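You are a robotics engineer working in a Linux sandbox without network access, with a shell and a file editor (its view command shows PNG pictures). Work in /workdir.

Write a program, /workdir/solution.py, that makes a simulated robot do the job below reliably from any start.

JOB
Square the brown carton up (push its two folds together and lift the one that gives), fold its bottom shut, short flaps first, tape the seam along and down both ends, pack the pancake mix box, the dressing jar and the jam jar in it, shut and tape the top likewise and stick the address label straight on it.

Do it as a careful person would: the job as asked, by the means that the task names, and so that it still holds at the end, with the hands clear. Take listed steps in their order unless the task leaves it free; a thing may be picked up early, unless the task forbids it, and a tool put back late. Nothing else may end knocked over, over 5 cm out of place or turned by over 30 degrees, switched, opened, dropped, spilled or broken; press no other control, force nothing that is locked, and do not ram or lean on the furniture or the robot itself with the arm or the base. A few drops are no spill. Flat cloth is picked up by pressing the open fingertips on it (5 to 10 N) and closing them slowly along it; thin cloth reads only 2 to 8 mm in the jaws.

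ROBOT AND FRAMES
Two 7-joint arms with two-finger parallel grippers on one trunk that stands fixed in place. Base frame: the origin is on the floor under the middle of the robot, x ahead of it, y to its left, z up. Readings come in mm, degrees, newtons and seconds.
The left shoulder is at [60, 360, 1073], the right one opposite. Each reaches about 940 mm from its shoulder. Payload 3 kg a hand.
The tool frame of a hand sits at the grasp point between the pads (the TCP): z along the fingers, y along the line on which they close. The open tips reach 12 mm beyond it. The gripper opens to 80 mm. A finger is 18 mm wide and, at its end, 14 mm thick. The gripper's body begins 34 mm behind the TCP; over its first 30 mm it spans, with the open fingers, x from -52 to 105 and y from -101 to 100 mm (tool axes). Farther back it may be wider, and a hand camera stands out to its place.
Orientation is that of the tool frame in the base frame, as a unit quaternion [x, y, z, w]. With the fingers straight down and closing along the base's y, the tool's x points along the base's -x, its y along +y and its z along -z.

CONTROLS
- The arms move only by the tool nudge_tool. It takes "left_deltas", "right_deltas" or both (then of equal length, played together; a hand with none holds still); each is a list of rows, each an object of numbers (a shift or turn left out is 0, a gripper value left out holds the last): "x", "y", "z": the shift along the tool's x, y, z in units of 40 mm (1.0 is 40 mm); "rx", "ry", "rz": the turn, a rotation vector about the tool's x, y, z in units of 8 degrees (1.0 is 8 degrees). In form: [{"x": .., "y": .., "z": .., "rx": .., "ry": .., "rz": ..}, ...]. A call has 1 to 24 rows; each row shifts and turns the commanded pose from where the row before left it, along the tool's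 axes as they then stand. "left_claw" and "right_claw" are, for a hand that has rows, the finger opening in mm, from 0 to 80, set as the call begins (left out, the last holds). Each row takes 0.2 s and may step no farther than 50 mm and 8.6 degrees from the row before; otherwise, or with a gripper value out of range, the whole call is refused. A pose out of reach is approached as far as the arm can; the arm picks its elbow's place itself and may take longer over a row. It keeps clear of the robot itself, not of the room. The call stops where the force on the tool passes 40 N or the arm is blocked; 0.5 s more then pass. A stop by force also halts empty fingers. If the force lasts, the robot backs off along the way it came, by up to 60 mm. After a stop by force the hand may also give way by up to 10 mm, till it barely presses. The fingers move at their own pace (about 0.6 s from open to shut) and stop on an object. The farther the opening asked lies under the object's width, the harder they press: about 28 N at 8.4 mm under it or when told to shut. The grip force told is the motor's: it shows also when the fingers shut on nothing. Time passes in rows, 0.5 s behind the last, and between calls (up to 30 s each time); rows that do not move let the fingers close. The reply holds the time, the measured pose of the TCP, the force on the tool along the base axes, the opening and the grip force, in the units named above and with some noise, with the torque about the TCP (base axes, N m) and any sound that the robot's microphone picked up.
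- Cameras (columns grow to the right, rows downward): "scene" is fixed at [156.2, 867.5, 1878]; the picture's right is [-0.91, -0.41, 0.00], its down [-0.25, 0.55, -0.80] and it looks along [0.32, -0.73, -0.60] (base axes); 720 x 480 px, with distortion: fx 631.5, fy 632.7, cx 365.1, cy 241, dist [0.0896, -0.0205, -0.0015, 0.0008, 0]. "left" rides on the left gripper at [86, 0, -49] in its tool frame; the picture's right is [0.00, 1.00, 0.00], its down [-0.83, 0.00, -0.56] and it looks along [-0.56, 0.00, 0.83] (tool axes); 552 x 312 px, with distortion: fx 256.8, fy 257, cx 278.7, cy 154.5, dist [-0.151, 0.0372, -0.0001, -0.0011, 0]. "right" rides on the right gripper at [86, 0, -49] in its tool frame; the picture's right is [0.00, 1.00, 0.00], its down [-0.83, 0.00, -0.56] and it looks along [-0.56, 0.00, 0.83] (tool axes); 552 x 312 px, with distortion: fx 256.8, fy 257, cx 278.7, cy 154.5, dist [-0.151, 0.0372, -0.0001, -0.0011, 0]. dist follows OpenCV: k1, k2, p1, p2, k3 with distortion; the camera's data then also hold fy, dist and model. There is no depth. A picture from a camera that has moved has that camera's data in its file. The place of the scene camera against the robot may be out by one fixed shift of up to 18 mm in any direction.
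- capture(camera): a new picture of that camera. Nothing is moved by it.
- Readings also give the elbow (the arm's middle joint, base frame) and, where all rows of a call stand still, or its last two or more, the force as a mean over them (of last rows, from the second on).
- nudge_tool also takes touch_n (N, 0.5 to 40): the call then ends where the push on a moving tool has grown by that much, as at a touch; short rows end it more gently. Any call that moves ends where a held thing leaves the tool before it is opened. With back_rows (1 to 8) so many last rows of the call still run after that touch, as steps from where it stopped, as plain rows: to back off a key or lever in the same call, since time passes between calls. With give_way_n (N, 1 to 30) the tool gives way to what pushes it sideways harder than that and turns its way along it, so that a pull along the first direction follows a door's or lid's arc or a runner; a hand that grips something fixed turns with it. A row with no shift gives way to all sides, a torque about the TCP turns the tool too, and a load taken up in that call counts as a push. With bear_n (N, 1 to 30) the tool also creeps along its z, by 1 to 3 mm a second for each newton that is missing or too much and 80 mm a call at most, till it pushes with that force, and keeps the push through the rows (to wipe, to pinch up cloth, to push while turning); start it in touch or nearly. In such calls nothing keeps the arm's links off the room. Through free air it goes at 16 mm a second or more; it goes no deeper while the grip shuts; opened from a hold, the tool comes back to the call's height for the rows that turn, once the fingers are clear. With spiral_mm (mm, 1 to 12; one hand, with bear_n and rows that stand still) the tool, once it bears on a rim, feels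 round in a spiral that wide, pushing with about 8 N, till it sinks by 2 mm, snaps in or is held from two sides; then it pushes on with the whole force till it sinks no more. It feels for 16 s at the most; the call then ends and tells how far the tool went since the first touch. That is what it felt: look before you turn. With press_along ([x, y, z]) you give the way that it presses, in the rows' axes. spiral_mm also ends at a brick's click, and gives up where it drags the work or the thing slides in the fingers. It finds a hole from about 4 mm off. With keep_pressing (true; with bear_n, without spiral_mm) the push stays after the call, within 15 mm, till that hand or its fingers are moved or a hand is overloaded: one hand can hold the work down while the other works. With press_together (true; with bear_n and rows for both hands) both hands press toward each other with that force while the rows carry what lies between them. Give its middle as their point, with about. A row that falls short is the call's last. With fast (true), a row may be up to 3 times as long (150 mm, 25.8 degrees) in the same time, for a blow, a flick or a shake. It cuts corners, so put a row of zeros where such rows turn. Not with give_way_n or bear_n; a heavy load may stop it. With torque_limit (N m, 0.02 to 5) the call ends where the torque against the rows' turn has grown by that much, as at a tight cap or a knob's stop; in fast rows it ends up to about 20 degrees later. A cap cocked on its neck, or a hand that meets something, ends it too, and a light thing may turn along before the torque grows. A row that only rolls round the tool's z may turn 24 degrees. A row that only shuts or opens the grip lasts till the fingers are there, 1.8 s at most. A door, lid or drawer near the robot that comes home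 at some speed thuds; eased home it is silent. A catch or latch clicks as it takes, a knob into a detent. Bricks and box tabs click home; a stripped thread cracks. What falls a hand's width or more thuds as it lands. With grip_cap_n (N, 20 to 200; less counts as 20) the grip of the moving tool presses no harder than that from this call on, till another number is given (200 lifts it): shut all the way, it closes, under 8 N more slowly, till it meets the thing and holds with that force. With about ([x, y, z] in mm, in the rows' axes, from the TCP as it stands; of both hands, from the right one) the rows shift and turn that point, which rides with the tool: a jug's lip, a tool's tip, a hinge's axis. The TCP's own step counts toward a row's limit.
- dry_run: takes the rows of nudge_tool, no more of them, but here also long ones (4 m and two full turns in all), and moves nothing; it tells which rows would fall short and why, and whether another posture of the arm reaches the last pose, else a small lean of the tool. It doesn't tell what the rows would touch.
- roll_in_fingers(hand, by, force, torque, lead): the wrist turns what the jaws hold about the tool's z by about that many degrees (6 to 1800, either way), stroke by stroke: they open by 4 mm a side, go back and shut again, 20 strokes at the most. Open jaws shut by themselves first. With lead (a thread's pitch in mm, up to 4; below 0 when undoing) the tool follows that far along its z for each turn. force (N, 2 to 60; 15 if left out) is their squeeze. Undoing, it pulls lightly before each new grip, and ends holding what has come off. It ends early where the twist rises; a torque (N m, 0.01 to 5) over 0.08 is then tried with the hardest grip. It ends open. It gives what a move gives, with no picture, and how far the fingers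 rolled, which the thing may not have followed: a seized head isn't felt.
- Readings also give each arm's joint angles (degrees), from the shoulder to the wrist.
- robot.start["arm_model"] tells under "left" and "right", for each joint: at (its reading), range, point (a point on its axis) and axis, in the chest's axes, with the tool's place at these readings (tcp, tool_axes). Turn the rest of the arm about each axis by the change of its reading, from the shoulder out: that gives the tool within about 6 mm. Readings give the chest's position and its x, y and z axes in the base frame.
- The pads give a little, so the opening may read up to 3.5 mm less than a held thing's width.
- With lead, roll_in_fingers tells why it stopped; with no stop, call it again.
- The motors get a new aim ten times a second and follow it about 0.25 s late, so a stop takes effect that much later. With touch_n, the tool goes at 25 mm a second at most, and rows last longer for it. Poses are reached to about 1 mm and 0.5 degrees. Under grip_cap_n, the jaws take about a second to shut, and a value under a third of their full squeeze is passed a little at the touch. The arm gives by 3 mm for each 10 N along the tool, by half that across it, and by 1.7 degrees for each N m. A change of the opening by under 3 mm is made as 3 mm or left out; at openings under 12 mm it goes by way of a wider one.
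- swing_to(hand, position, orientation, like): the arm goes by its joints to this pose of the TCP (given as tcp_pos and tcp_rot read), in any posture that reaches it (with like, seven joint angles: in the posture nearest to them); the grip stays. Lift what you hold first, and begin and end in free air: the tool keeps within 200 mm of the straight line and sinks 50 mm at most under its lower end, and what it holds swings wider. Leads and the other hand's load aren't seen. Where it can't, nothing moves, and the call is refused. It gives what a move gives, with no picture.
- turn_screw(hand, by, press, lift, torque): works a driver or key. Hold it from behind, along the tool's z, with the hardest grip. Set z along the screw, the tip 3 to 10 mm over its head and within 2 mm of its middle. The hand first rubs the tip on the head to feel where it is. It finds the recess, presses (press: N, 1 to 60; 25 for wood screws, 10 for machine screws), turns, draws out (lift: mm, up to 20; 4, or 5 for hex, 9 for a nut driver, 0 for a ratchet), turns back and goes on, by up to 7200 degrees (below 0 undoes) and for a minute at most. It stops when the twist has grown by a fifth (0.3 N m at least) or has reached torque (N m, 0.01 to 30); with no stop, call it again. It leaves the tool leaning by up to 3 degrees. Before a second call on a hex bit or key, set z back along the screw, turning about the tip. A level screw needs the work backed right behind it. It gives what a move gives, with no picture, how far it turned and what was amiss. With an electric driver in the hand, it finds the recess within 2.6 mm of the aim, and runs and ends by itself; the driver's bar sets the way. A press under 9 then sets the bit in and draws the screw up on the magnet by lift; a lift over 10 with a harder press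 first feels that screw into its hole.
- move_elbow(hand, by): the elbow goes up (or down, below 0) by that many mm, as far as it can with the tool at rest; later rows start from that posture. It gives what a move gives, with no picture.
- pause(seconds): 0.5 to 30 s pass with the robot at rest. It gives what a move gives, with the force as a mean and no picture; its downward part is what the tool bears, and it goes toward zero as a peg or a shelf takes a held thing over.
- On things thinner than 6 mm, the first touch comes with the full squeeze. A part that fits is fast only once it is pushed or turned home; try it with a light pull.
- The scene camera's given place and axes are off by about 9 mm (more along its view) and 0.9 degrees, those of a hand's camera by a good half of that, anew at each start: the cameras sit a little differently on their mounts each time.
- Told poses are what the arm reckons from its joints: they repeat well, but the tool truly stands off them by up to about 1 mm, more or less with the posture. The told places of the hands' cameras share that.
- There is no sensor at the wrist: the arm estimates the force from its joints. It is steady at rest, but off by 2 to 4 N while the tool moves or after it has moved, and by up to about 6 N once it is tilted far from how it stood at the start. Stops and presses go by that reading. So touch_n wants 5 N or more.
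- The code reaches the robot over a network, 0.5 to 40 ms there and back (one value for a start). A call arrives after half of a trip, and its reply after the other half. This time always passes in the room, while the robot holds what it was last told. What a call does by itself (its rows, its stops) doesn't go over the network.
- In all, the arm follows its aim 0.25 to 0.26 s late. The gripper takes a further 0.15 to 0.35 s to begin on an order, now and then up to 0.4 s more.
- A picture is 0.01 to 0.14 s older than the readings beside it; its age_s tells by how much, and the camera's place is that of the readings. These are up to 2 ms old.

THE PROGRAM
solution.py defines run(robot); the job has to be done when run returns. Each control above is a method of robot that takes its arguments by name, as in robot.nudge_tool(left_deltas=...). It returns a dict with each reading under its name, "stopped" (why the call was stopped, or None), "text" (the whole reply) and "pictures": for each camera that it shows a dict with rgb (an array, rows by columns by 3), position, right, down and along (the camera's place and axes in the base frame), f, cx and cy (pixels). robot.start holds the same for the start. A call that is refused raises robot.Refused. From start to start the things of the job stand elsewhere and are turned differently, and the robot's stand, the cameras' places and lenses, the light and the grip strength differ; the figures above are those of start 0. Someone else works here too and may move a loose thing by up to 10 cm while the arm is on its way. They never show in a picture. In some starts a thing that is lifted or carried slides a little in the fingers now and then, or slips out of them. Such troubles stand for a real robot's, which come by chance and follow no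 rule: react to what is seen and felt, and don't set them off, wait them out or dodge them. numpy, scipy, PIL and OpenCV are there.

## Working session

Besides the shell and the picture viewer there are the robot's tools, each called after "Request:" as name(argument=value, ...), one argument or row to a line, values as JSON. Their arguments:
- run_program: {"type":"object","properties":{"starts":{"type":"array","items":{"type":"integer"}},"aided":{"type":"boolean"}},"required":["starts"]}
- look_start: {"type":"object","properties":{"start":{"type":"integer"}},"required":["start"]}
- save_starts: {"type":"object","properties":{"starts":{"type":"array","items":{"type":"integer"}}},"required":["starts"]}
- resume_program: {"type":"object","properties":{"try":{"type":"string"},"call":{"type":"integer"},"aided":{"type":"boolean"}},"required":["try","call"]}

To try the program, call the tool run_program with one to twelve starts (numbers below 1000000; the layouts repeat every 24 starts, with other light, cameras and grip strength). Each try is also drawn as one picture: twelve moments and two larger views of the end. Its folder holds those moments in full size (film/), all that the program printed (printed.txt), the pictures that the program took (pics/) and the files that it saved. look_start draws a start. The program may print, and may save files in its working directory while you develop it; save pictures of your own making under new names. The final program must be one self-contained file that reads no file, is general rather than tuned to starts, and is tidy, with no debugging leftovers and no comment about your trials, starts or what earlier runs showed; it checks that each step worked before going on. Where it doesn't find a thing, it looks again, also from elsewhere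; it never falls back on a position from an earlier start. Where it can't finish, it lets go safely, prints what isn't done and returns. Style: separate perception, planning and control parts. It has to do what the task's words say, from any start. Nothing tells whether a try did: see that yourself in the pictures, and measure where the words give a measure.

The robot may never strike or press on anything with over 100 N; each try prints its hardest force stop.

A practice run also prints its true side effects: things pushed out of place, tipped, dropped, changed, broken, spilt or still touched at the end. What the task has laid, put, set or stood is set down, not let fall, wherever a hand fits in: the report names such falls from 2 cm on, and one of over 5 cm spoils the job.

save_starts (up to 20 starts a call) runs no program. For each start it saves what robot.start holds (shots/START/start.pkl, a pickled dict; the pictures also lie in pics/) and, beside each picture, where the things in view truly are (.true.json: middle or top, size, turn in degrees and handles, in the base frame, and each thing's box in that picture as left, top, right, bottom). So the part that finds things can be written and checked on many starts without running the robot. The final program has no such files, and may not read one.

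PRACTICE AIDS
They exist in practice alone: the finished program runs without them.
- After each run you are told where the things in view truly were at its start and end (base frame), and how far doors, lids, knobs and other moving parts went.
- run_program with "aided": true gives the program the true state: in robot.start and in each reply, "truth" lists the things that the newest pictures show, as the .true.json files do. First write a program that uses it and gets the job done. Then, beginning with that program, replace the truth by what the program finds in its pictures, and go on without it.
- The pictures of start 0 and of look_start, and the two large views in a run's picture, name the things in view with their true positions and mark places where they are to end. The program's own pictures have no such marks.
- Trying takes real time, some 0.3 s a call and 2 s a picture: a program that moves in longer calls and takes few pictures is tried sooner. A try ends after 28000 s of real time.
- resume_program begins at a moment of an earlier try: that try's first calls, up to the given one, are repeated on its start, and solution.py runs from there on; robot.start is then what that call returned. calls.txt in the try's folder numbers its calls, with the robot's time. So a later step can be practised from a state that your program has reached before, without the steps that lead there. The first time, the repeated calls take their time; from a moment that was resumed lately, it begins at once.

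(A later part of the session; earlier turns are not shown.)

```bash
cd /workdir && cat src/45_choices.py src/50_body.py
```

```text
# =============================================================================================
# Planning: where to work and how to take things
# =============================================================================================

BEST_SITE = vec(648, -215, 0)          # where both hands reach all of the carton best
FOLD_OFFSET = (-20, -110, 0)           # where the carton is squared up, from there
PARKS = {'left': Pose((400, 230, 1100), DOWN), 'right': Pose((430, -520, 1100), DOWN)}
UPRIGHT_REACH = 790                    # from the shoulder, with the fingers straight down
OUTLINES = {name: np.vstack([solid.surface(30) for solid in SHAPES[name]]) for name in (*GOODS, GUN)}
PACKING_LEANS = {PANCAKE: 15, DRESSING: -14, JAM: -14}
SLOTS = {PANCAKE: 0, DRESSING: 60, JAM: -60}      # along the carton


def between(first, last, count=8):
    return [first.toward(last, share) for share in np.linspace(0, 1, count + 1)]


def hand_balls(poses, opening=0):
    balls = np.vstack([HAND_BALLS, finger_balls(opening)])
    return np.vstack([np.column_stack([pose.outer(balls[:, :3]), balls[:, 3]]) for pose in poses])


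def ball_room(balls, solids):
    return float(clearance(balls[:, :3], solids, balls[:, 3]))


def hand_room(poses, solids, opening=0):
    return ball_room(hand_balls(poses, opening), solids)


def gap(name, place, solids):
    return float(clearance(place.outer(OUTLINES[name]), solids))


class Planner:
    """Chooses places and grasps that suit the room and the arms."""

    def __init__(self, arms, room):
        self.arms, self.room = arms, room

    def on_table(self, points):
        """How far inside the table's edges the outermost of these points is."""
        inside = vec(TABLE_DEPTH, TABLE_WIDTH) / 2 - np.abs(self.room.places[TABLE].inner(points)[..., :2])
        return float(inside.min())

    def out_from(self, hand, point):
        return level(point - self.arms[hand].shoulder)

    def best(self, paths, *handled, hand='right', opening=0):
        """The path that the arm can follow best."""
        solids, best = self.room.solids(*handled), (0, None)
        for path in paths:
            rating = self.arms[hand].best_rating(path, solids, finger_balls(opening))
            if rating > best[0]:
                best = rating, path
            if rating >= Routes.GOOD + 4:
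                break
        if best[1] is None:
            raise Trouble('the %s hand cannot reach there' % hand)
        return best[1]

    @staticmethod
    def slide(name, start, goal, solids):
        """The places through which a thing slides to a goal without meeting these solids, or None."""
        least = min(10, *(gap(name, place, solids) - 2 for place in (start, goal)))
        middle, across = start.toward(goal, 0.5), np.cross(Z, unit(goal.p - start.p + 1e-6 * X))
        for bend in (0, -20, 20, -40, 40, -70, 70):
            way = between(start, middle.moved(across * bend), 4)[:-1] + between(middle.moved(across * bend), goal, 4)
            if clearance(np.vstack([place.outer(OUTLINES[name]) for place in way]), solids) >= least:
                return way
        return None

    # ---- the places of the carton

    def site(self):
        """Where the carton is to stand: as near the best place as the table allows."""
        table = self.room.places[TABLE]
        corners = block((-LENGTH / 2, LENGTH / 2), (-WIDTH / 2, WIDTH / 2), (0, 0)).corners()
        site = Pose(BEST_SITE).at_height(table.p[2])
        return site.moved(table.x * max(0, -TABLE_DEPTH / 2 - table.inner(site.outer(corners))[:, 0].min()))

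    def fold_goal(self):
        site = self.site()
        goal = site @ Pose(FOLD_OFFSET)
        return goal.moved(self.room.places[TABLE].x * max(0, 10 - self.on_table(goal.outer([(-40, -105, 0), (-40, 105, 0)]))))

    def fold_room(self, floor):
        """How much room the hands have at the folds of the flat carton; below 0 it cannot be squared there."""
        poses = fold_grip(floor, 2, -7, -7)
        fixed = self.obstacles(CARTON, *GOODS)
        return min(hand_room(poses.values(), fixed, 30) - 5,
                   830 - np.linalg.norm(self.out_from('left', poses['left'].p)),
                   self.on_table(floor.outer([(0, -LENGTH / 2, 0), (0, LENGTH / 2, 0)])) - 25,
                   25 - abs(floor.yaw))

    def fold_start(self):
        """Where to slide the flat carton so that both hands get at its folds."""
        now, goal = self.room.carton.floor(), self.fold_goal()
        fixed = self.room.solids(CARTON, TABLE, *GOODS)
        outline = now.inner(np.vstack([solid.surface(60) for solid in self.room.carton.solids()]))
        places = [Pose.upright(goal.at(ahead, aside, 0), yaw) for ahead in range(-30, 91, 15) for aside in range(50, 231, 15)
                  for yaw in np.clip(now.yaw + vec(0, -10, 10, -20), -15, 15)]
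        places.sort(key=lambda place: 2 * (place.p - goal.p) @ goal.y + place.distance_to(now) + 3 * place.angle_to(now))
        least = min(5, clearance(now.outer(outline), fixed) - 1)
        for place in places:
            if self.fold_room(place) >= 12 and all(clearance(pose.outer(outline), fixed) >= least for pose in between(now, place)):
                return place
        raise Trouble('there is no room to square the carton up')

    def working_space(self, flat=None):
        """Balls that fill what the carton and the hands sweep low over the table; flat is where the flat carton is slid."""
        site, now = self.site(), self.room.carton
        standing, upright = Carton(site.raised(ON_FLAPS)), Carton(site.raised(ON_BOTTOM))
        cartons, poses = [now] + [upright.changed(upper=(angle, 0, angle, 0)) for angle in (-100, -135)], []
        if flat is not None:
            goal = self.fold_goal()
            cartons += [Carton.lying(pose, 2) for pose in between(now.floor(), flat, 4)]
            cartons += [Carton.lying(pose, skew) for pose, skew in zip(between(flat, goal, 3), (20, 40, 65, 90))]
            cartons += [Carton(pose) for pose in standing_up(cartons[-1], site)[::2]]
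            poses += fold_approach(flat)['left'] + fold_lift(flat, goal)['left'][::2] + fold_release(goal)
        if flat is not None or now.pose.p[2] > upright.pose.p[2] + 20:
            cartons += [Carton(site.moved(site.x * ahead).raised(ON_BOTTOM), lower=SHUT) for ahead in (-30, 30)]
            for first, last, paths in turning_over(standing if flat is not None else now, site):
                poses += paths['left'][::2] + [squeeze(first, 0, -25)['left'], squeeze(last, 90, -20)['left']]
        poses += [long_spread(upright, angle)['left'] for angle in (-100, -135)]
        poses += [gun_pose(standing.lid(), *stop) @ GUN_HOLD for stop in tape_track()[0][:2]]
        points = np.vstack([solid.surface(40) for carton in cartons for solid in carton.solids()])
        balls = np.vstack([hand_balls(poses, 30), np.column_stack([points, np.full(len(points), 6.0)])])
        return balls[balls[:, 2] - balls[:, 3] < site.p[2] + JAR_HEIGHT + 25]

    # ---- the goods

    def reaches(self, hand, pose):
        """Whether a grasp is within the arm's reach, which grows as the hand leans toward its shoulder."""
        outward = self.out_from(hand, pose.p)
        return np.linalg.norm(outward) < UPRIGHT_REACH + 165 * (pose.z @ unit(outward))

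    def grasps(self, hand, name, place, leans, solids):
        """The grasps of a good at a place that are within reach and clear of these solids."""
        inward = bearing(-self.out_from(hand, place.p))
        sides = [place.yaw, place.yaw + 180] if name == PANCAKE else [inward + by for by in range(-180, 180, 30)]
        sides.sort(key=lambda side: abs(wrap(side - inward)))
        for lean, side in itertools.product(leans, sides):
            grasp = good_grasp(name, place, heading(side), lean)
            if self.reaches(hand, grasp) and hand_room([grasp, grasp.raised(40), grasp.raised(90)], solids, 76) > 2:
                yield grasp

    def obstacles(self, *but):
        return [solid for solid in self.room.solids(*but) if not solid.support]

    def in_way(self, name, place, space, margin=6):
        return ball_room(space, [solid.placed(place) for solid in SHAPES[name]]) < margin

    def packable(self, name, place, farther=0):
        """Whether the right hand can take a good at this place, with the carton standing open."""
        opened = Carton(self.site().raised(ON_BOTTOM), (-68, 0, -68, 0), SHUT)
        carton = self.room.carton if self.room.carton.lower == SHUT else opened
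        solids = self.obstacles(CARTON, *GOODS[:GOODS.index(name) + 1]) + carton.solids()
        return any(self.grasps('right', name, place.moved(farther * unit(self.out_from('right', place.p))), [PACKING_LEANS[name]], solids))

    def spare_places(self, name):
        """Free places on the table for a good, the nearest first."""
        table, now = self.room.places[TABLE], self.room.places[name]
        others = self.obstacles(name)
        spots = np.array([table.at(x, y, 0) for x in np.arange(-TABLE_DEPTH / 2, TABLE_DEPTH / 2, 15)
                          for y in np.arange(-TABLE_WIDTH / 4, TABLE_WIDTH / 2, 15)])
        spots = spots[clearance(spots[:, None] + 8 * Z, others) > 45]
        places = [Pose.upright(spot, now.yaw + by) for spot in spots for by in ((0, -30, 30, -60, 60, 90) if name == PANCAKE else (0,))]
        places.sort(key=lambda place: place.distance_to(now) + abs(wrap(place.yaw - now.yaw)))
        return (place for place in places if self.on_table(place.outer(OUTLINES[name])) > 10 and gap(name, place, others) > 24)

    def shifting(self, name, *wishes):
        """The hand and path that take a good to the nearest place that meets the first wish that can be met.

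        The path begins above the good, goes down to it and ends with the good set down."""
        now, solids = self.room.places[name], self.obstacles(name)
        grasps = [(hand, grasp) for lean in ((0, 15, -15, 28, -28) if name == PANCAKE else (0, -14, 14, -28, 28))
                  for hand in ('right', 'left') for grasp in self.grasps(hand, name, now, [lean], solids)]
        for wish in wishes if grasps else ():
            tried = []
            for place in self.spare_places(name):
                if len(tried) > 30 or any(place.distance_to(old) + place.angle_to(old) < 25 for old in tried) or not wish(place):
                    continue
                tried.append(place)
                way = self.slide(name, now.raised(16), place.raised(16), solids)
                way = [now] + (way or [pose.raised(JAR_HEIGHT + 12) for pose in between(now, place)]) + [place]
                for hand, grasp in grasps:
                    path = [grasp.raised(90)] + riding(grasp, way)
                    if (self.reaches(hand, path[-1]) and hand_room(path[1:] + [path[-1].raised(45)], solids, 66) > 2
                            and self.arms[hand].best_rating(path, self.room.solids(name), finger_balls(70)) > 4):
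                        return hand, path
        raise Trouble('the %s cannot be set aside' % name)

    def clearing(self, name, space):
        """The shift that takes a good out of the working space, if possible to where it can be packed from."""
        def aside(place):
            return not self.in_way(name, place, space, 16)

        def reachable(place):
            return min(np.linalg.norm(self.out_from(hand, place.p)) for hand in HANDS) < UPRIGHT_REACH
        return self.shifting(name, lambda place: aside(place) and self.packable(name, place, 8),
                             lambda place: reachable(place) and aside(place))

    def fetching(self, name):
        """The shift that takes a good to where it can be packed from."""
        now = self.room.places[name]
        return self.shifting(name, lambda place: place.distance_to(now) > 20 and self.packable(name, place, 15))

    def freeing(self, name, blocked, space):
        """The shift that takes a good away from another one, which the hands do not get at."""
        near = [solid.placed(self.room.places[blocked]) for solid in SHAPES[blocked]]
        least = gap(name, self.room.places[name], near) + 45
        return self.shifting(name, lambda place: gap(name, place, near) > least and not self.in_way(name, place, space))

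    def packing(self, name):
        """The path that puts a good in the open carton.

        The pancake box goes in the middle, where the hand's body just fits lengthwise; it passes the flaps askew."""
        box = self.room.carton.pose
        slot = box @ Pose((SLOTS[name], 0, 2 * CARD - ON_BOTTOM))
        sides = [box.y, -box.y] if name == PANCAKE else [-box.x * np.sign(SLOTS[name])]
        rim = box.at(0, 0, LONG_HINGE)[2]
        clear = rim + FLAP + 12 + (PANCAKE_SIZE[2] if name == PANCAKE else JAR_HEIGHT)

        def paths():
            lean, others = PACKING_LEANS[name], self.obstacles(name)
            for grasp in self.grasps('right', name, self.room.places[name], [lean], others):
                for side, askew in itertools.product(sides, (35, -35) if name == PANCAKE else (0,)):
                    put, entry = (good_grasp(name, slot, turn(Z, by) @ side, lean) for by in (0, askew))
                    lowering = [entry.at_height(rim + 25), put.at_height(rim + 5), put]
                    for crossing in crossings(grasp.at_height(clear), entry.at_height(clear)):
                        yield [grasp.raised(90), grasp] + crossing + lowering
        return 'right', self.best(paths(), name, CARTON, opening=70)

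    # ---- the tape gun

    def grip_room(self, gun):
        """How much room the hand has at the gun's handle; below 0 it cannot take the gun there."""
        grip = gun @ GUN_HOLD
        fixed = self.obstacles(GUN)
        return min(hand_room([grip, grip.raised(60)], fixed, 50) - 2, UPRIGHT_REACH + 15 - np.linalg.norm(self.out_from('right', grip.p)))

    def gun_slide(self, goal):
        return self.slide(GUN, self.room.places[GUN], goal, self.room.solids(GUN, TABLE))

    def gun_fetching(self):
        """The gun's slide to the nearest place where its handle can be taken."""
        now, others = self.room.places[GUN], self.room.solids(GUN, TABLE)
        hub = Pose(GUN_HUB * (1, 1, 0))
        places = [(now @ hub).moved(vec(ahead, aside, 0)) @ Pose.upright((0, 0, 0), yaw) @ hub.inverse()
                  for ahead in range(-220, 1, 12) for aside in range(-36, 220, 12) for yaw in (0, -10, 10, -20, 20, 30)]
        places.sort(key=lambda place: place.distance_to(now) + 3 * place.angle_to(now))
        for room in (14, 8, 3):
            for place in places:
                if (np.linalg.norm(self.out_from('right', place.outer(GUN_GRIP))) < UPRIGHT_REACH + 15 - room
                        and self.grip_room(place) >= room and gap(GUN, place, others) >= room):
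                    way = self.gun_slide(place)
                    if way and any(self.gun_presses(way)):
                        return way
        raise Trouble('there is no room to take the tape gun')

    def gun_presses(self, way):
        """The hand's paths for a slide of the gun that leave it room: above it, touching it, then pressed on it all the way."""
        far = max((way[0], way[-1]), key=lambda place: np.linalg.norm(self.out_from('right', place.outer(GUN_HUB))))
        fixed = self.obstacles(GUN)
        for aside, camera in itertools.product((0, -20, 20), (-1, 1)):
            path = riding(hub_press(far, self.arms['right'].shoulder, camera, aside, 7), [far] + way)[1:]
            if hand_room(path, fixed, 44) > 2:
                yield [path[0].raised(70), path[0].raised(11)] + path + [path[-1].raised(50)]

    def gun_dragging(self, way):
        return 'right', self.best(self.gun_presses(way), GUN, opening=44)

# =============================================================================================
# Control: moving the arms
# =============================================================================================

class Body:
    """The robot's readings and its plain moves."""

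    def __init__(self, robot):
        self.robot = robot
        self.reading = dict(robot.start)
        self.aim = {hand: self.pose(hand) for hand in HANDS}
        self.sounds = []

    def note(self, reply):
        self.reading.update(reply)
        self.sounds += [word for word in ('rip', 'snap', 'thud') for line in reply['text'].split('\n')
                        if line.startswith('heard') for _ in range(line.count(word))]
        return reply

    def pose(self, hand):
        *axis, w = self.reading[hand + '_tcp_rot']
        size = np.linalg.norm(axis) + 1e-12
        return Pose(self.reading[hand + '_tcp_pos'], from_rotvec(np.array(axis) / size * 2 * math.atan2(size, w)))

    def force(self, hand):
        return np.array(self.reading[hand + '_contact_force'], float)

    def joints(self, hand):
        return np.array([self.reading[hand + '_joint angles']], float)

    def opening(self, hand):
        return self.reading[hand + '_width']

    @staticmethod
    def rows(start, path):
        rows = []
        for before, after in zip([start] + path, path):
            change = before.inverse() @ after
            values = np.concatenate([change.p / 40, np.degrees(to_rotvec(change.R)) / 8])
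            rows.append(dict(zip(('x', 'y', 'z', 'rx', 'ry', 'rz'), values.tolist())))
        return rows

    def move(self, paths, step=45, swivel=8, claws=None, slack=15, **options):
        """Takes the hands through equally long lists of poses.  Returns whether a touch ended the move."""
        hands = list(paths)
        filled = dict(zip(hands, subdivide([[self.aim[hand]] + list(paths[hand]) for hand in hands], step, swivel)))
        openings = {hand + '_claw': float(width) for hand, width in (claws or {}).items()}
        for first in range(0, len(filled[hands[0]]), 24):
            parts = {hand: filled[hand][first:first + 24] for hand in hands}
            deltas = {hand + '_deltas': self.rows(self.aim[hand], parts[hand]) for hand in hands}
            reply = self.note(self.robot.nudge_tool(**deltas, **openings, **options))
            short = [hand for hand in hands if self.pose(hand).distance_to(parts[hand][-1]) > slack
                     or self.pose(hand).angle_to(parts[hand][-1]) > 8]
            for hand in hands:
                self.aim[hand] = self.pose(hand) if reply['stopped'] or hand in short else parts[hand][-1]
            if reply['stopped'] and 'touch_n' in options:
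                return True
            if reply['stopped'] or short:
                raise Trouble(reply['stopped'] or 'the %s hand fell short' % short[0])
        return False

    def go(self, hand, *path, claw=None, **options):
        return self.move({hand: path}, claws=None if claw is None else {hand: claw}, **options)

    def grip(self, hand, width):
        self.note(self.robot.nudge_tool(**{hand + '_deltas': [{}], hand + '_claw': float(width)}))
        return self.opening(hand)

    def picture(self, hand):
        return self.note(self.robot.capture(camera=hand))['pictures'][hand]

    def rest(self, seconds=0.5):
        self.note(self.robot.pause(seconds=seconds))

    def swing(self, hand, pose, posture):
        spin = to_rotvec(pose.R)
        angle = np.linalg.norm(spin) + 1e-12
        quaternion = (spin / angle * math.sin(angle / 2)).tolist() + [math.cos(angle / 2)]
        reply = self.note(self.robot.swing_to(hand=hand, position=pose.p.tolist(), orientation=quaternion,
                                              like=posture.tolist()))
        self.aim[hand] = self.pose(hand)
        if reply['stopped']:
            raise Trouble(reply['stopped'])

    def falls_short(self, hand, path):
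        """Whether the robot itself expects this hand to fall short somewhere on a path."""
        rows = self.rows(self.aim[hand], list(path)[:24])
        try:
            return 'fall short' in self.robot.dry_run(**{hand + '_deltas': rows})['text']
        except self.robot.Refused:
            return False


class Mover:
    """Brings a hand through free air to where a path begins, in a posture that can follow the path."""

    def __init__(self, body, room):
        self.body, self.room = body, room
        chest = Pose(body.reading['chest position'], np.array(body.reading['chest axes'], float).T)
        self.arms = {hand: Arm(body.reading['arm_model'][hand], chest) for hand in HANDS}
        self.loads = {hand: NO_LOAD for hand in HANDS}

    def other_arm(self, hand):
        return self.arms[OTHER[hand]].balls(self.body.joints(OTHER[hand]), self.loads[OTHER[hand]])

    def reach(self, hand, path, handled=(), claw=None, step=45, beside=None):
        """Goes to path[0], if need be by way of the parking place.

        The rest of the path may touch the things in handled.  It has to pass the other arm, or the balls beside."""
        if claw is not None and abs(claw - self.body.opening(hand)) > 3:
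            self.body.grip(hand, claw)
        solids, beside = self.room.solids(*handled), beside or self.other_arm(hand)

        def rate(q):
            return self.arms[hand].rate(q, path, solids, self.carried(hand), beside)
        if not self.travel(hand, path[0], rate, step):
            possible = rate(self.arms[hand].postures(path[0])).max(initial=0) > 0
            if not (possible and self.park(hand, step) and self.travel(hand, path[0], rate, step)):
                raise Trouble('the %s hand finds no way there' % hand)

    def park(self, hand, step=45):
        """Takes a hand out of the way, with its arm in a plain posture."""
        def rate(q):
            return 40 - np.abs(q[:, [2, 4]]).max(axis=1) / 2
        return self.travel(hand, PARKS[hand], lambda q: np.maximum(rate(q), 1), step)

    def carried(self, hand):
        return np.vstack([self.loads[hand], finger_balls(self.body.opening(hand))])

    def travel(self, hand, goal, rate, step):
        """Takes the best route to a pose.  Returns whether there was one."""
        body = self.body
        routes = Routes(self.arms[hand], body.joints(hand), body.aim[hand], self.room.solids(), self.carried(hand), self.other_arm(hand))
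        for before, posture, after in routes.toward(goal, rate):
            if posture is None and body.falls_short(hand, after):
                continue
            if posture is not None:
                body.go(hand, *before, step=step)
                try:
                    body.swing(hand, after[0], posture)
                except body.robot.Refused:
                    continue
            body.go(hand, *after, step=step)
            return True
        return False

    def reach_both(self, paths, handled, claws):
        """Brings both hands to where their paths begin, in postures that leave room for each other."""
        paths = {hand: paths[hand][:1] + filled for hand, filled in zip(paths, subdivide(list(paths.values()), *STRIDE))}
        left, right = self.arms['left'], self.arms['right']
        postures = left.postures(paths['left'][0])
        ratings = left.rate(postures, paths['left'], self.room.solids(*handled))
        if ratings.max(initial=0) <= 0:
            raise Trouble('the left hand cannot reach there')
        likely = postures[[np.argmax(ratings - np.abs(postures - self.body.joints('left')).max(axis=1) / 20)]]
        self.reach('right', paths['right'], handled, claws['right'], beside=left.sweep(likely, paths['left']))
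        self.reach('left', paths['left'], handled, claws['left'], beside=right.sweep(self.body.joints('right'), paths['right']))
```

```bash
cd /workdir && cat src/60_job.py
```

```text
# =============================================================================================
# Control: the job
# =============================================================================================

def expect(condition, complaint):
    if not condition:
        raise Trouble(complaint)


def possible(plan):
    try:
        plan()
    except Trouble:
        return False
    return True


class Job:
    """The steps of the job.  Each looks first, acts, and checks what came of it."""

    def __init__(self, robot, eyes=None):
        self.body = Body(robot)
        self.room = Room()
        self.mover = Mover(self.body, self.room)
        self.planner = Planner(self.mover.arms, self.room)
        self.eyes = eyes or Eyes(self.room)
        self.gun_home = None
        self.packed = []
        self.holding = False

    # ---- looking

    def picture(self, hand='right'):
        return self.body.picture(hand)

    def views(self, target, distance, slant=20):
        """Pictures of a target from one place after another."""
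        self.park('left')
        azimuth = bearing(self.planner.out_from('right', target))
        for aside, slanting, farther in ((0, 0, 0), (-40, 10, 0), (35, 10, 0), (0, 15, 130)):
            try:
                self.mover.reach('right', [viewpoint(target, azimuth + aside, slant + slanting, distance + farther)], claw=80)
            except Trouble:
                continue
            yield self.picture()

    def find(self, name):
        for view in self.views(self.room.places[name].p + 50 * Z, 290, 28):
            if self.eyes.locate(name, view):
                return self.room.places[name]
        raise Trouble('the %s is not to be seen' % name)

    def inspect(self, expected=None):
        """Looks at the carton, which should be as expected."""
        self.room.carton = expected or self.room.carton
        carton = self.room.carton
        top = max(solid.corners()[:, 2].max() for solid in carton.solids())
        middle = np.mean([carton.wall(k).p for k in range(4)], axis=0)
        for view in self.views(vec(*middle[:2], top - 30), 330):
            if self.eyes.inspect(view):
                return self.room.carton
        raise Trouble('the carton is not to be seen')

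    def park(self, hand):
        if self.body.aim[hand].distance_to(PARKS[hand]) > 60 and not (hand == 'left' and self.holding):
            expect(self.mover.park(hand), 'the %s hand finds no way back' % hand)

    def approach(self, name, plan, claw):
        """Takes a hand to the start of the path that plan makes for a thing, till the thing is seen to be still there.

        Returns the hand, its path, and how the thing lies off from where the path was made for."""
        self.find(name)
        for _ in range(4):
            (hand, path), before = plan(), self.room.places[name]
            self.park(OTHER[hand])
            self.mover.reach(hand, path, (name, CARTON), claw)
            if not self.eyes.locate(name, self.picture(hand)):
                self.find(name)
            elif self.room.places[name].distance_to(before) < 12 and self.room.places[name].angle_to(before) < 10:
                return hand, path, self.room.places[name] @ before.inverse()
        raise Trouble('the %s does not stay where it was seen' % name)

    def survey(self):
        self.park('left')
        views = []
        for target, azimuth in (((720, -540, 740), -25), ((760, -280, 740), 5), ((700, -20, 740), 40)):
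            self.mover.reach('right', [viewpoint(vec(*target), azimuth, 35, 480)])
            views.append(self.picture())
        expect(self.eyes.survey(views), 'not all things are to be seen')

    # ---- the goods

    def carry(self, name, plan):
        """Takes a good and sets it down at the end of the path that plan makes."""
        body = self.body
        hand, path, change = self.approach(name, plan, 76)
        grasp, width = change @ path[1], PANCAKE_SIZE[1] if name == PANCAKE else 2 * JAR_RADIUS
        body.go(hand, grasp.raised(25), step=20)
        expect(not body.go(hand, grasp, step=5, touch_n=10), 'the fingers met something beside the %s' % name)
        expect(abs(body.grip(hand, width - 12) - width) < 5, 'the %s is not in the fingers' % name)
        hold = self.room.places.pop(name).inverse() @ grasp
        body.go(hand, grasp.raised(12), step=5)
        body.go(hand, *path[2:-1], step=25, swivel=6)
        expect(abs(body.opening(hand) - width) < 5, 'the %s has slipped out of the fingers' % name)
        body.go(hand, path[-1].at_height(min(path[-2].p[2], path[-1].p[2] + 30)), step=20)
        body.go(hand, path[-1].raised(-1), step=2, touch_n=10)
        self.room.places[name] = (body.pose(hand) @ hold.inverse()).at_height((path[-1] @ hold.inverse()).p[2])
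        body.grip(hand, width + 14)
        body.go(hand, body.aim[hand].at_height(max(pose.p[2] for pose in path)), step=25)

    def shift(self, wanted, plan, space):
        """Shifts one of the wanted goods as plan says, or else one that is in the hands' way."""
        planner, places = self.planner, self.room.places
        others = sorted(set(GOODS) - set(self.packed) - {wanted[0]}, key=lambda name: places[name].distance_to(places[wanted[0]]))
        choices = [(name, functools.partial(plan, name)) for name in wanted]
        choices += [(name, functools.partial(planner.freeing, name, wanted[0], space)) for name in others]
        for name, choice in choices:
            if possible(choice):
                return self.carry(name, choice)
        raise Trouble('the %s cannot be shifted' % wanted[0])

    def clear(self, space):
        """Sets aside the goods that stand in the working space."""
        planner, places = self.planner, self.room.places
        for _ in range(8):
            wanted = [name for name in GOODS if name not in self.packed and planner.in_way(name, places[name], space)]
            if not wanted:
                return
            self.shift(sorted(wanted, key=lambda name: -places[name].p[1]), lambda name: planner.clearing(name, space), space)
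        raise Trouble('the goods do not get out of the way')

    def pack(self):
        planner = self.planner
        for name in GOODS:
            if name not in self.packed:
                self.inspect()
                for _ in range(4):
                    if not possible(lambda: planner.packing(name)):
                        self.shift([name], planner.fetching, NO_LOAD)
                self.carry(name, lambda: planner.packing(name))
                self.packed.append(name)

    # ---- the carton

    def make_room(self):
        body, planner = self.body, self.planner
        for _ in range(4):
            floor = self.inspect().floor()
            goal = floor if planner.fold_room(floor) >= 4 else planner.fold_start()
            self.clear(planner.working_space(goal))
            if goal is floor:
                return
            path = riding(flat_press(floor, 3), [floor, floor.toward(goal, 1.05)])
            self.mover.reach('right', [path[0].raised(60)] + path, (CARTON,), 80)
            body.go('right', path[0].raised(8), step=15)
            body.go('right', path[0], step=2)
            body.go('right', path[1], step=5, swivel=1)
            body.go('right', path[1].raised(60))
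            self.room.carton = Carton.lying(goal, 2)
        raise Trouble('the flat carton does not slide')

    def square_up(self):
        body, start, goal = self.body, self.room.carton.floor(), self.planner.fold_goal()
        approach, lift = fold_approach(start), fold_lift(start, goal)
        after = {'left': fold_release(goal), 'right': fold_arc(goal, 90, 133)}
        for hand in ('right', 'left'):
            self.mover.reach(hand, approach[hand] + lift[hand] + after[hand], (CARTON,), 30)
        body.move({hand: path[1:2] for hand, path in approach.items()}, step=20)
        body.move({hand: path[2:] for hand, path in approach.items()}, step=4)
        body.move({hand: path[:1] for hand, path in lift.items()}, step=2)
        expect(all(body.force(hand) @ start.y * SIDES[hand] > 5 for hand in HANDS), 'the fingers have missed the folds')
        body.move(lift, step=5, swivel=2)
        expect(body.force('right')[2] > 5, 'the fold has not come up')
        body.go('left', *after['left'][:2], step=3)
        body.go('left', *after['left'][2:])
        body.go('right', *after['right'], step=4)
        back = fold_arc(goal, 130, 80)
        body.go('right', *back, step=5)
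        body.go('right', back[-1].moved(30 * Z - 20 * goal.y))
        expect(abs(self.inspect(Carton.lying(goal, 90)).skew - 90) < 10, 'the carton is not square')

    def stand_up(self):
        body, carton = self.body, self.room.carton
        poses = standing_up(carton, self.planner.site())
        paths = ([pinch.moved(carton.pose.z * 45)] + riding(pinch, [carton.pose] + poses)
                 for pinch in (flap_pinch(carton, yaw, camera) for yaw in (-20, -10) for camera in (1, -1)))
        path = self.planner.best(paths, CARTON, hand='left')
        self.park('right')
        self.mover.reach('left', path, (CARTON,), 30)
        body.go('left', path[1], step=8)
        expect(1 < body.grip('left', 0) < 7, 'the flap is not in the fingers')
        body.go('left', *path[2:-1], step=15, swivel=4)
        body.go('left', path[-1], step=2)
        expect(body.opening('left') > 1, 'the carton has slipped out of the fingers')
        body.grip('left', 30)
        body.go('left', path[-1].raised(60))
        self.inspect(Carton(poses[-1].raised(1.5)))

    def press_along(self, hand, above, path, step=5):
        """Comes down on the first pose of a path and follows it."""
        self.body.go(hand, *above, step=10)
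        self.body.go(hand, path[0], step=2)
        self.body.go(hand, *path[1:], step=step)

    def ride_flap(self, above, path):
        self.mover.reach('right', above + path, (CARTON,), 0)
        self.press_along('right', above, path)

    def fold_shut(self):
        body, mover = self.body, self.mover
        for wall in (FAR, NEAR):
            above, fold, leaving = short_folding(self.room.carton, wall)
            self.ride_flap(above, fold)
            body.go('right', *leaving, step=8)
            carton = self.inspect(self.room.carton.with_flap(wall, 55))
            expect(carton.upper[wall] > 35, 'a short flap has not folded')
        hold, first = short_hold(carton), carton.upper[LEFT]
        mover.reach('right', [hold.raised(90), hold], (CARTON,), 80)
        body.go('right', hold.raised(55))
        body.go('right', hold, step=5)
        self.room.carton = carton.with_flap(FAR, 90).with_flap(NEAR, 90)
        fold = long_folding(carton, 'left', first, 45)
        mover.reach('left', [fold[0].raised(30)] + long_folding(carton, 'left', first, 90) + [seam_press(carton), side_press(carton)],
                    (CARTON,), 0)
        self.press_along('left', [fold[0].raised(9)], fold)
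        body.go('right', hold.backed(25), step=5)
        body.go('right', hold.backed(150))
        body.go('left', *long_folding(carton, 'left', 50, 90), step=5)
        self.room.carton = self.room.carton.with_flap(LEFT, 90)
        fold = long_folding(carton, 'right', carton.upper[RIGHT], 90)
        self.ride_flap([fold[0].raised(40), fold[0].raised(9)], fold)
        body.go('left', seam_press(carton), claw=30, step=3, swivel=4)
        body.go('right', fold[-1].raised(12), step=4)
        body.go('right', fold[-1].backed(110))
        self.holding = True
        expect(min(self.inspect(carton.changed(upper=SHUT)).upper) > 80, 'the flaps are not shut')

    def turn_over(self):
        body, carton, site = self.body, self.inspect(), self.planner.site()
        self.clear(self.planner.working_space())
        turns, apart = turning_over(carton, site), squeeze(carton.pose, 0, -25)
        self.mover.reach_both({hand: [apart[hand].raised(110), apart[hand]] + turns[0][2][hand] + turns[1][2][hand] for hand in HANDS},
                              (CARTON,), {'left': 0, 'right': 60})
        body.move(by_hand([apart]), step=25)
        for first, last, paths in turns:
            body.move(by_hand([squeeze(first, 0, -15), squeeze(first, 0, -4)]), step=10, swivel=6)
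            body.move(by_hand([squeeze(first, 0, 4)]), step=2)
            expect((body.force('left') - body.force('right')) @ first.y > 6, 'the fingers have missed the walls')
            body.move(paths, step=7, swivel=3)
            body.move(by_hand([squeeze(last, 90, -15)]), step=3)
            if first is carton.pose:
                body.move(by_hand([squeeze(last, turned, -15) for turned in span(90, 0, 15)]), step=10, swivel=6)
        body.move(by_hand([squeeze(last.raised(25), 90, -25), squeeze(last.raised(190), 90, -60)]))
        self.inspect(Carton(site.raised(ON_BOTTOM), lower=SHUT))

    def push_flaps(self, above, pairs):
        """Both hands come down beside two opposite flaps and push them at once, so that the carton stays put."""
        paths = by_hand(pairs)
        self.mover.reach_both({hand: [path[0].raised(above)] + path for hand, path in paths.items()}, (CARTON,),
                              dict.fromkeys(HANDS, 50))
        self.body.move(paths, step=8)
        self.body.move({hand: [path[-1].raised(above)] for hand, path in paths.items()})

    def open_out(self):
        carton = self.room.carton
        self.push_flaps(50, [long_spread(carton, angle) for angle in np.r_[span(14, -135, 10), -135, -135, span(-120, -30, 15)]])
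        carton = self.inspect(carton.with_flap(LEFT, -68).with_flap(RIGHT, -68))
        expect(max(carton.upper[LEFT], carton.upper[RIGHT]) < -55, 'the long flaps are not open wide')

    def gather(self):
        carton = self.inspect()
        first = min(carton.upper[LEFT], carton.upper[RIGHT]) - 12
        pairs = [long_gather(carton, angle) for angle in np.r_[span(first, 18, 10), span(8, -22, 10)]]
        beside = {hand: pose.moved(carton.pose.y * SIDES[hand] * 22) for hand, pose in pairs[0].items()}
        self.push_flaps(70, [beside] + pairs)
        carton = self.inspect(carton.with_flap(LEFT, -6).with_flap(RIGHT, -6))
        expect(min(carton.upper[LEFT], carton.upper[RIGHT]) > -15, 'the long flaps have not come up')

    # ---- taping

    def slide_gun(self, plan):
        body = self.body
        _, path, change = self.approach(GUN, lambda: self.planner.gun_dragging(plan()), 44)
        start = self.room.places[GUN]
        self.press_along('right', [change @ path[1]], [change @ path[2]] + path[3:-1], step=4)
        self.room.places[GUN] = path[-2] @ (change @ path[2]).inverse() @ start
        body.go('right', path[-1], step=15)
        return self.find(GUN)

    def take_gun(self):
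        body, planner = self.body, self.planner
        gun = self.gun_home = self.find(GUN)
        for _ in range(4):
            if planner.grip_room(gun) >= 0:
                break
            gun = self.slide_gun(planner.gun_fetching)
        expect(planner.grip_room(gun) >= 0, 'the tape gun does not come within reach')
        self.approach(GUN, lambda: ('right', [(self.room.places[GUN] @ GUN_HOLD).raised(by) for by in (90, 0, 110)]), 50)
        self.gun_stage = self.room.places[GUN]
        grip = self.gun_stage @ GUN_HOLD
        body.go('right', grip.raised(40), step=20)
        expect(not body.go('right', grip, step=5, touch_n=10), 'the fingers met something beside the handle')
        expect(abs(body.grip('right', 0) - 22) < 4, 'the handle is not in the fingers')
        del self.room.places[GUN]
        self.mover.loads['right'] = load_balls(GUN, GUN_HOLD)
        body.go('right', grip.raised(15), step=5)
        body.go('right', grip.raised(100), step=20)

    def return_gun(self):
        body, grip = self.body, self.gun_stage @ GUN_HOLD
        self.mover.reach('right', [grip.raised(110), grip], step=25)
        body.go('right', grip.raised(10), step=15)
        body.go('right', grip.raised(-1), step=2)
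        body.grip('right', 50)
        self.mover.loads['right'] = NO_LOAD
        self.room.places[GUN] = self.gun_stage
        body.go('right', grip.raised(90), step=20)
        gun = self.find(GUN)
        for _ in range(4):
            if gun.distance_to(self.gun_home) < 20 and gun.angle_to(self.gun_home) < 12:
                return
            gun = self.slide_gun(lambda: self.planner.gun_slide(self.gun_home) or between(self.room.places[GUN], self.gun_home))
        raise Trouble('the tape gun does not go back to its place')

    def tape(self):
        body, mover = self.body, self.mover
        carton = self.room.carton
        self.take_gun()
        lid = carton.lid()
        far, top, near = ([gun_pose(lid, *stop) @ GUN_HOLD for stop in track] for track in tape_track())
        cut = [gun_pose(lid, *stop) @ GUN_HOLD for stop in cutting_track()]
        start = far[0].moved(lid.x * 15)
        mover.reach('right', [start.raised(100), start] + far + top + near + cut, (CARTON,), step=25)
        body.sounds.clear()
        self.press_along('right', [start, far[0].moved(lid.x * 8)], far, step=3)
        body.go('right', *top[:5], step=4)
        aside = side_press(carton)
        body.go('left', body.aim['left'].raised(15), step=5)
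        body.go('left', body.aim['left'].moved(lid.y * 40 + Z * 30), aside.raised(35), claw=40)
        self.press_along('left', [aside.raised(14)], [aside] * 2)
        body.go('right', *top[5:], step=5, swivel=2)
        body.go('right', *near, step=3, swivel=3)
        stuck = body.sounds.count('rip')
        body.go('right', *cut, step=6, swivel=3)
        for ahead in range(8, 22, 2):
            if 'snap' not in body.sounds:
                body.go('right', cut[-1].moved(lid.x * ahead), step=2)
        body.go('right', cut[-1].moved(-lid.x * 25), step=5)
        body.go('right', cut[-1].moved(-lid.x * 25 - lid.y * 170).at_height(1080), step=20)
        body.go('left', aside.moved(lid.y * 30 + Z * 60))
        self.holding = False
        self.park('left')
        note('rips', stuck, body.sounds)
        expect('snap' in body.sounds, 'the tape is not cut')
        self.return_gun()

    # ---- labelling

    def label_path(self):
        """The peeling path, with the camera on a side that also suits the laying."""
        feeder, lid = self.room.places[FEEDER], self.room.carton.lid()
        arm, solids = self.mover.arms['right'], self.room.solids(FEEDER, CARTON)
        camera = max((-1, 1), key=lambda camera: min(arm.best_rating(path, solids, finger_balls(0))
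                                                     for path in (label_peeling(feeder, camera), label_laying(lid, camera))))
        return 'right', label_peeling(feeder, camera)

    def label(self):
        body = self.body
        lid = self.inspect().lid()
        _, peel, change = self.approach(FEEDER, self.label_path, 50)
        path = label_laying(lid, np.sign(peel[0].x @ self.room.places[FEEDER].y))
        body.go('right', change @ peel[1], step=5)
        body.grip('right', 0)
        body.go('right', *(change @ pose for pose in peel[2:]), step=5)
        self.mover.loads['right'] = LABEL_BALLS
        self.mover.reach('right', path, (CARTON,), step=15)
        self.mover.loads['right'] = NO_LOAD
        body.go('right', *path[1:], step=4)
        body.go('right', path[-1].raised(4), claw=12)
        body.rest(1)
        body.go('right', path[-1].raised(4).backed(40), step=3)
        body.go('right', path[-1].raised(70).backed(40))
        self.press_label(lid)

    def press_label(self, lid):
        stops = span(48, -48, 16)
        self.mover.reach('right', [label_dab(lid, stops[0], -50), label_dab(lid, stops[-1], 0)], (CARTON,), 24)
        for along in stops:
            self.press_along('right', [label_dab(lid, along, -8)], [label_dab(lid, along, depth) for depth in (5, 5, -8)])
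        self.body.go('right', label_dab(lid, stops[-1], -80))
        self.inspect()
```

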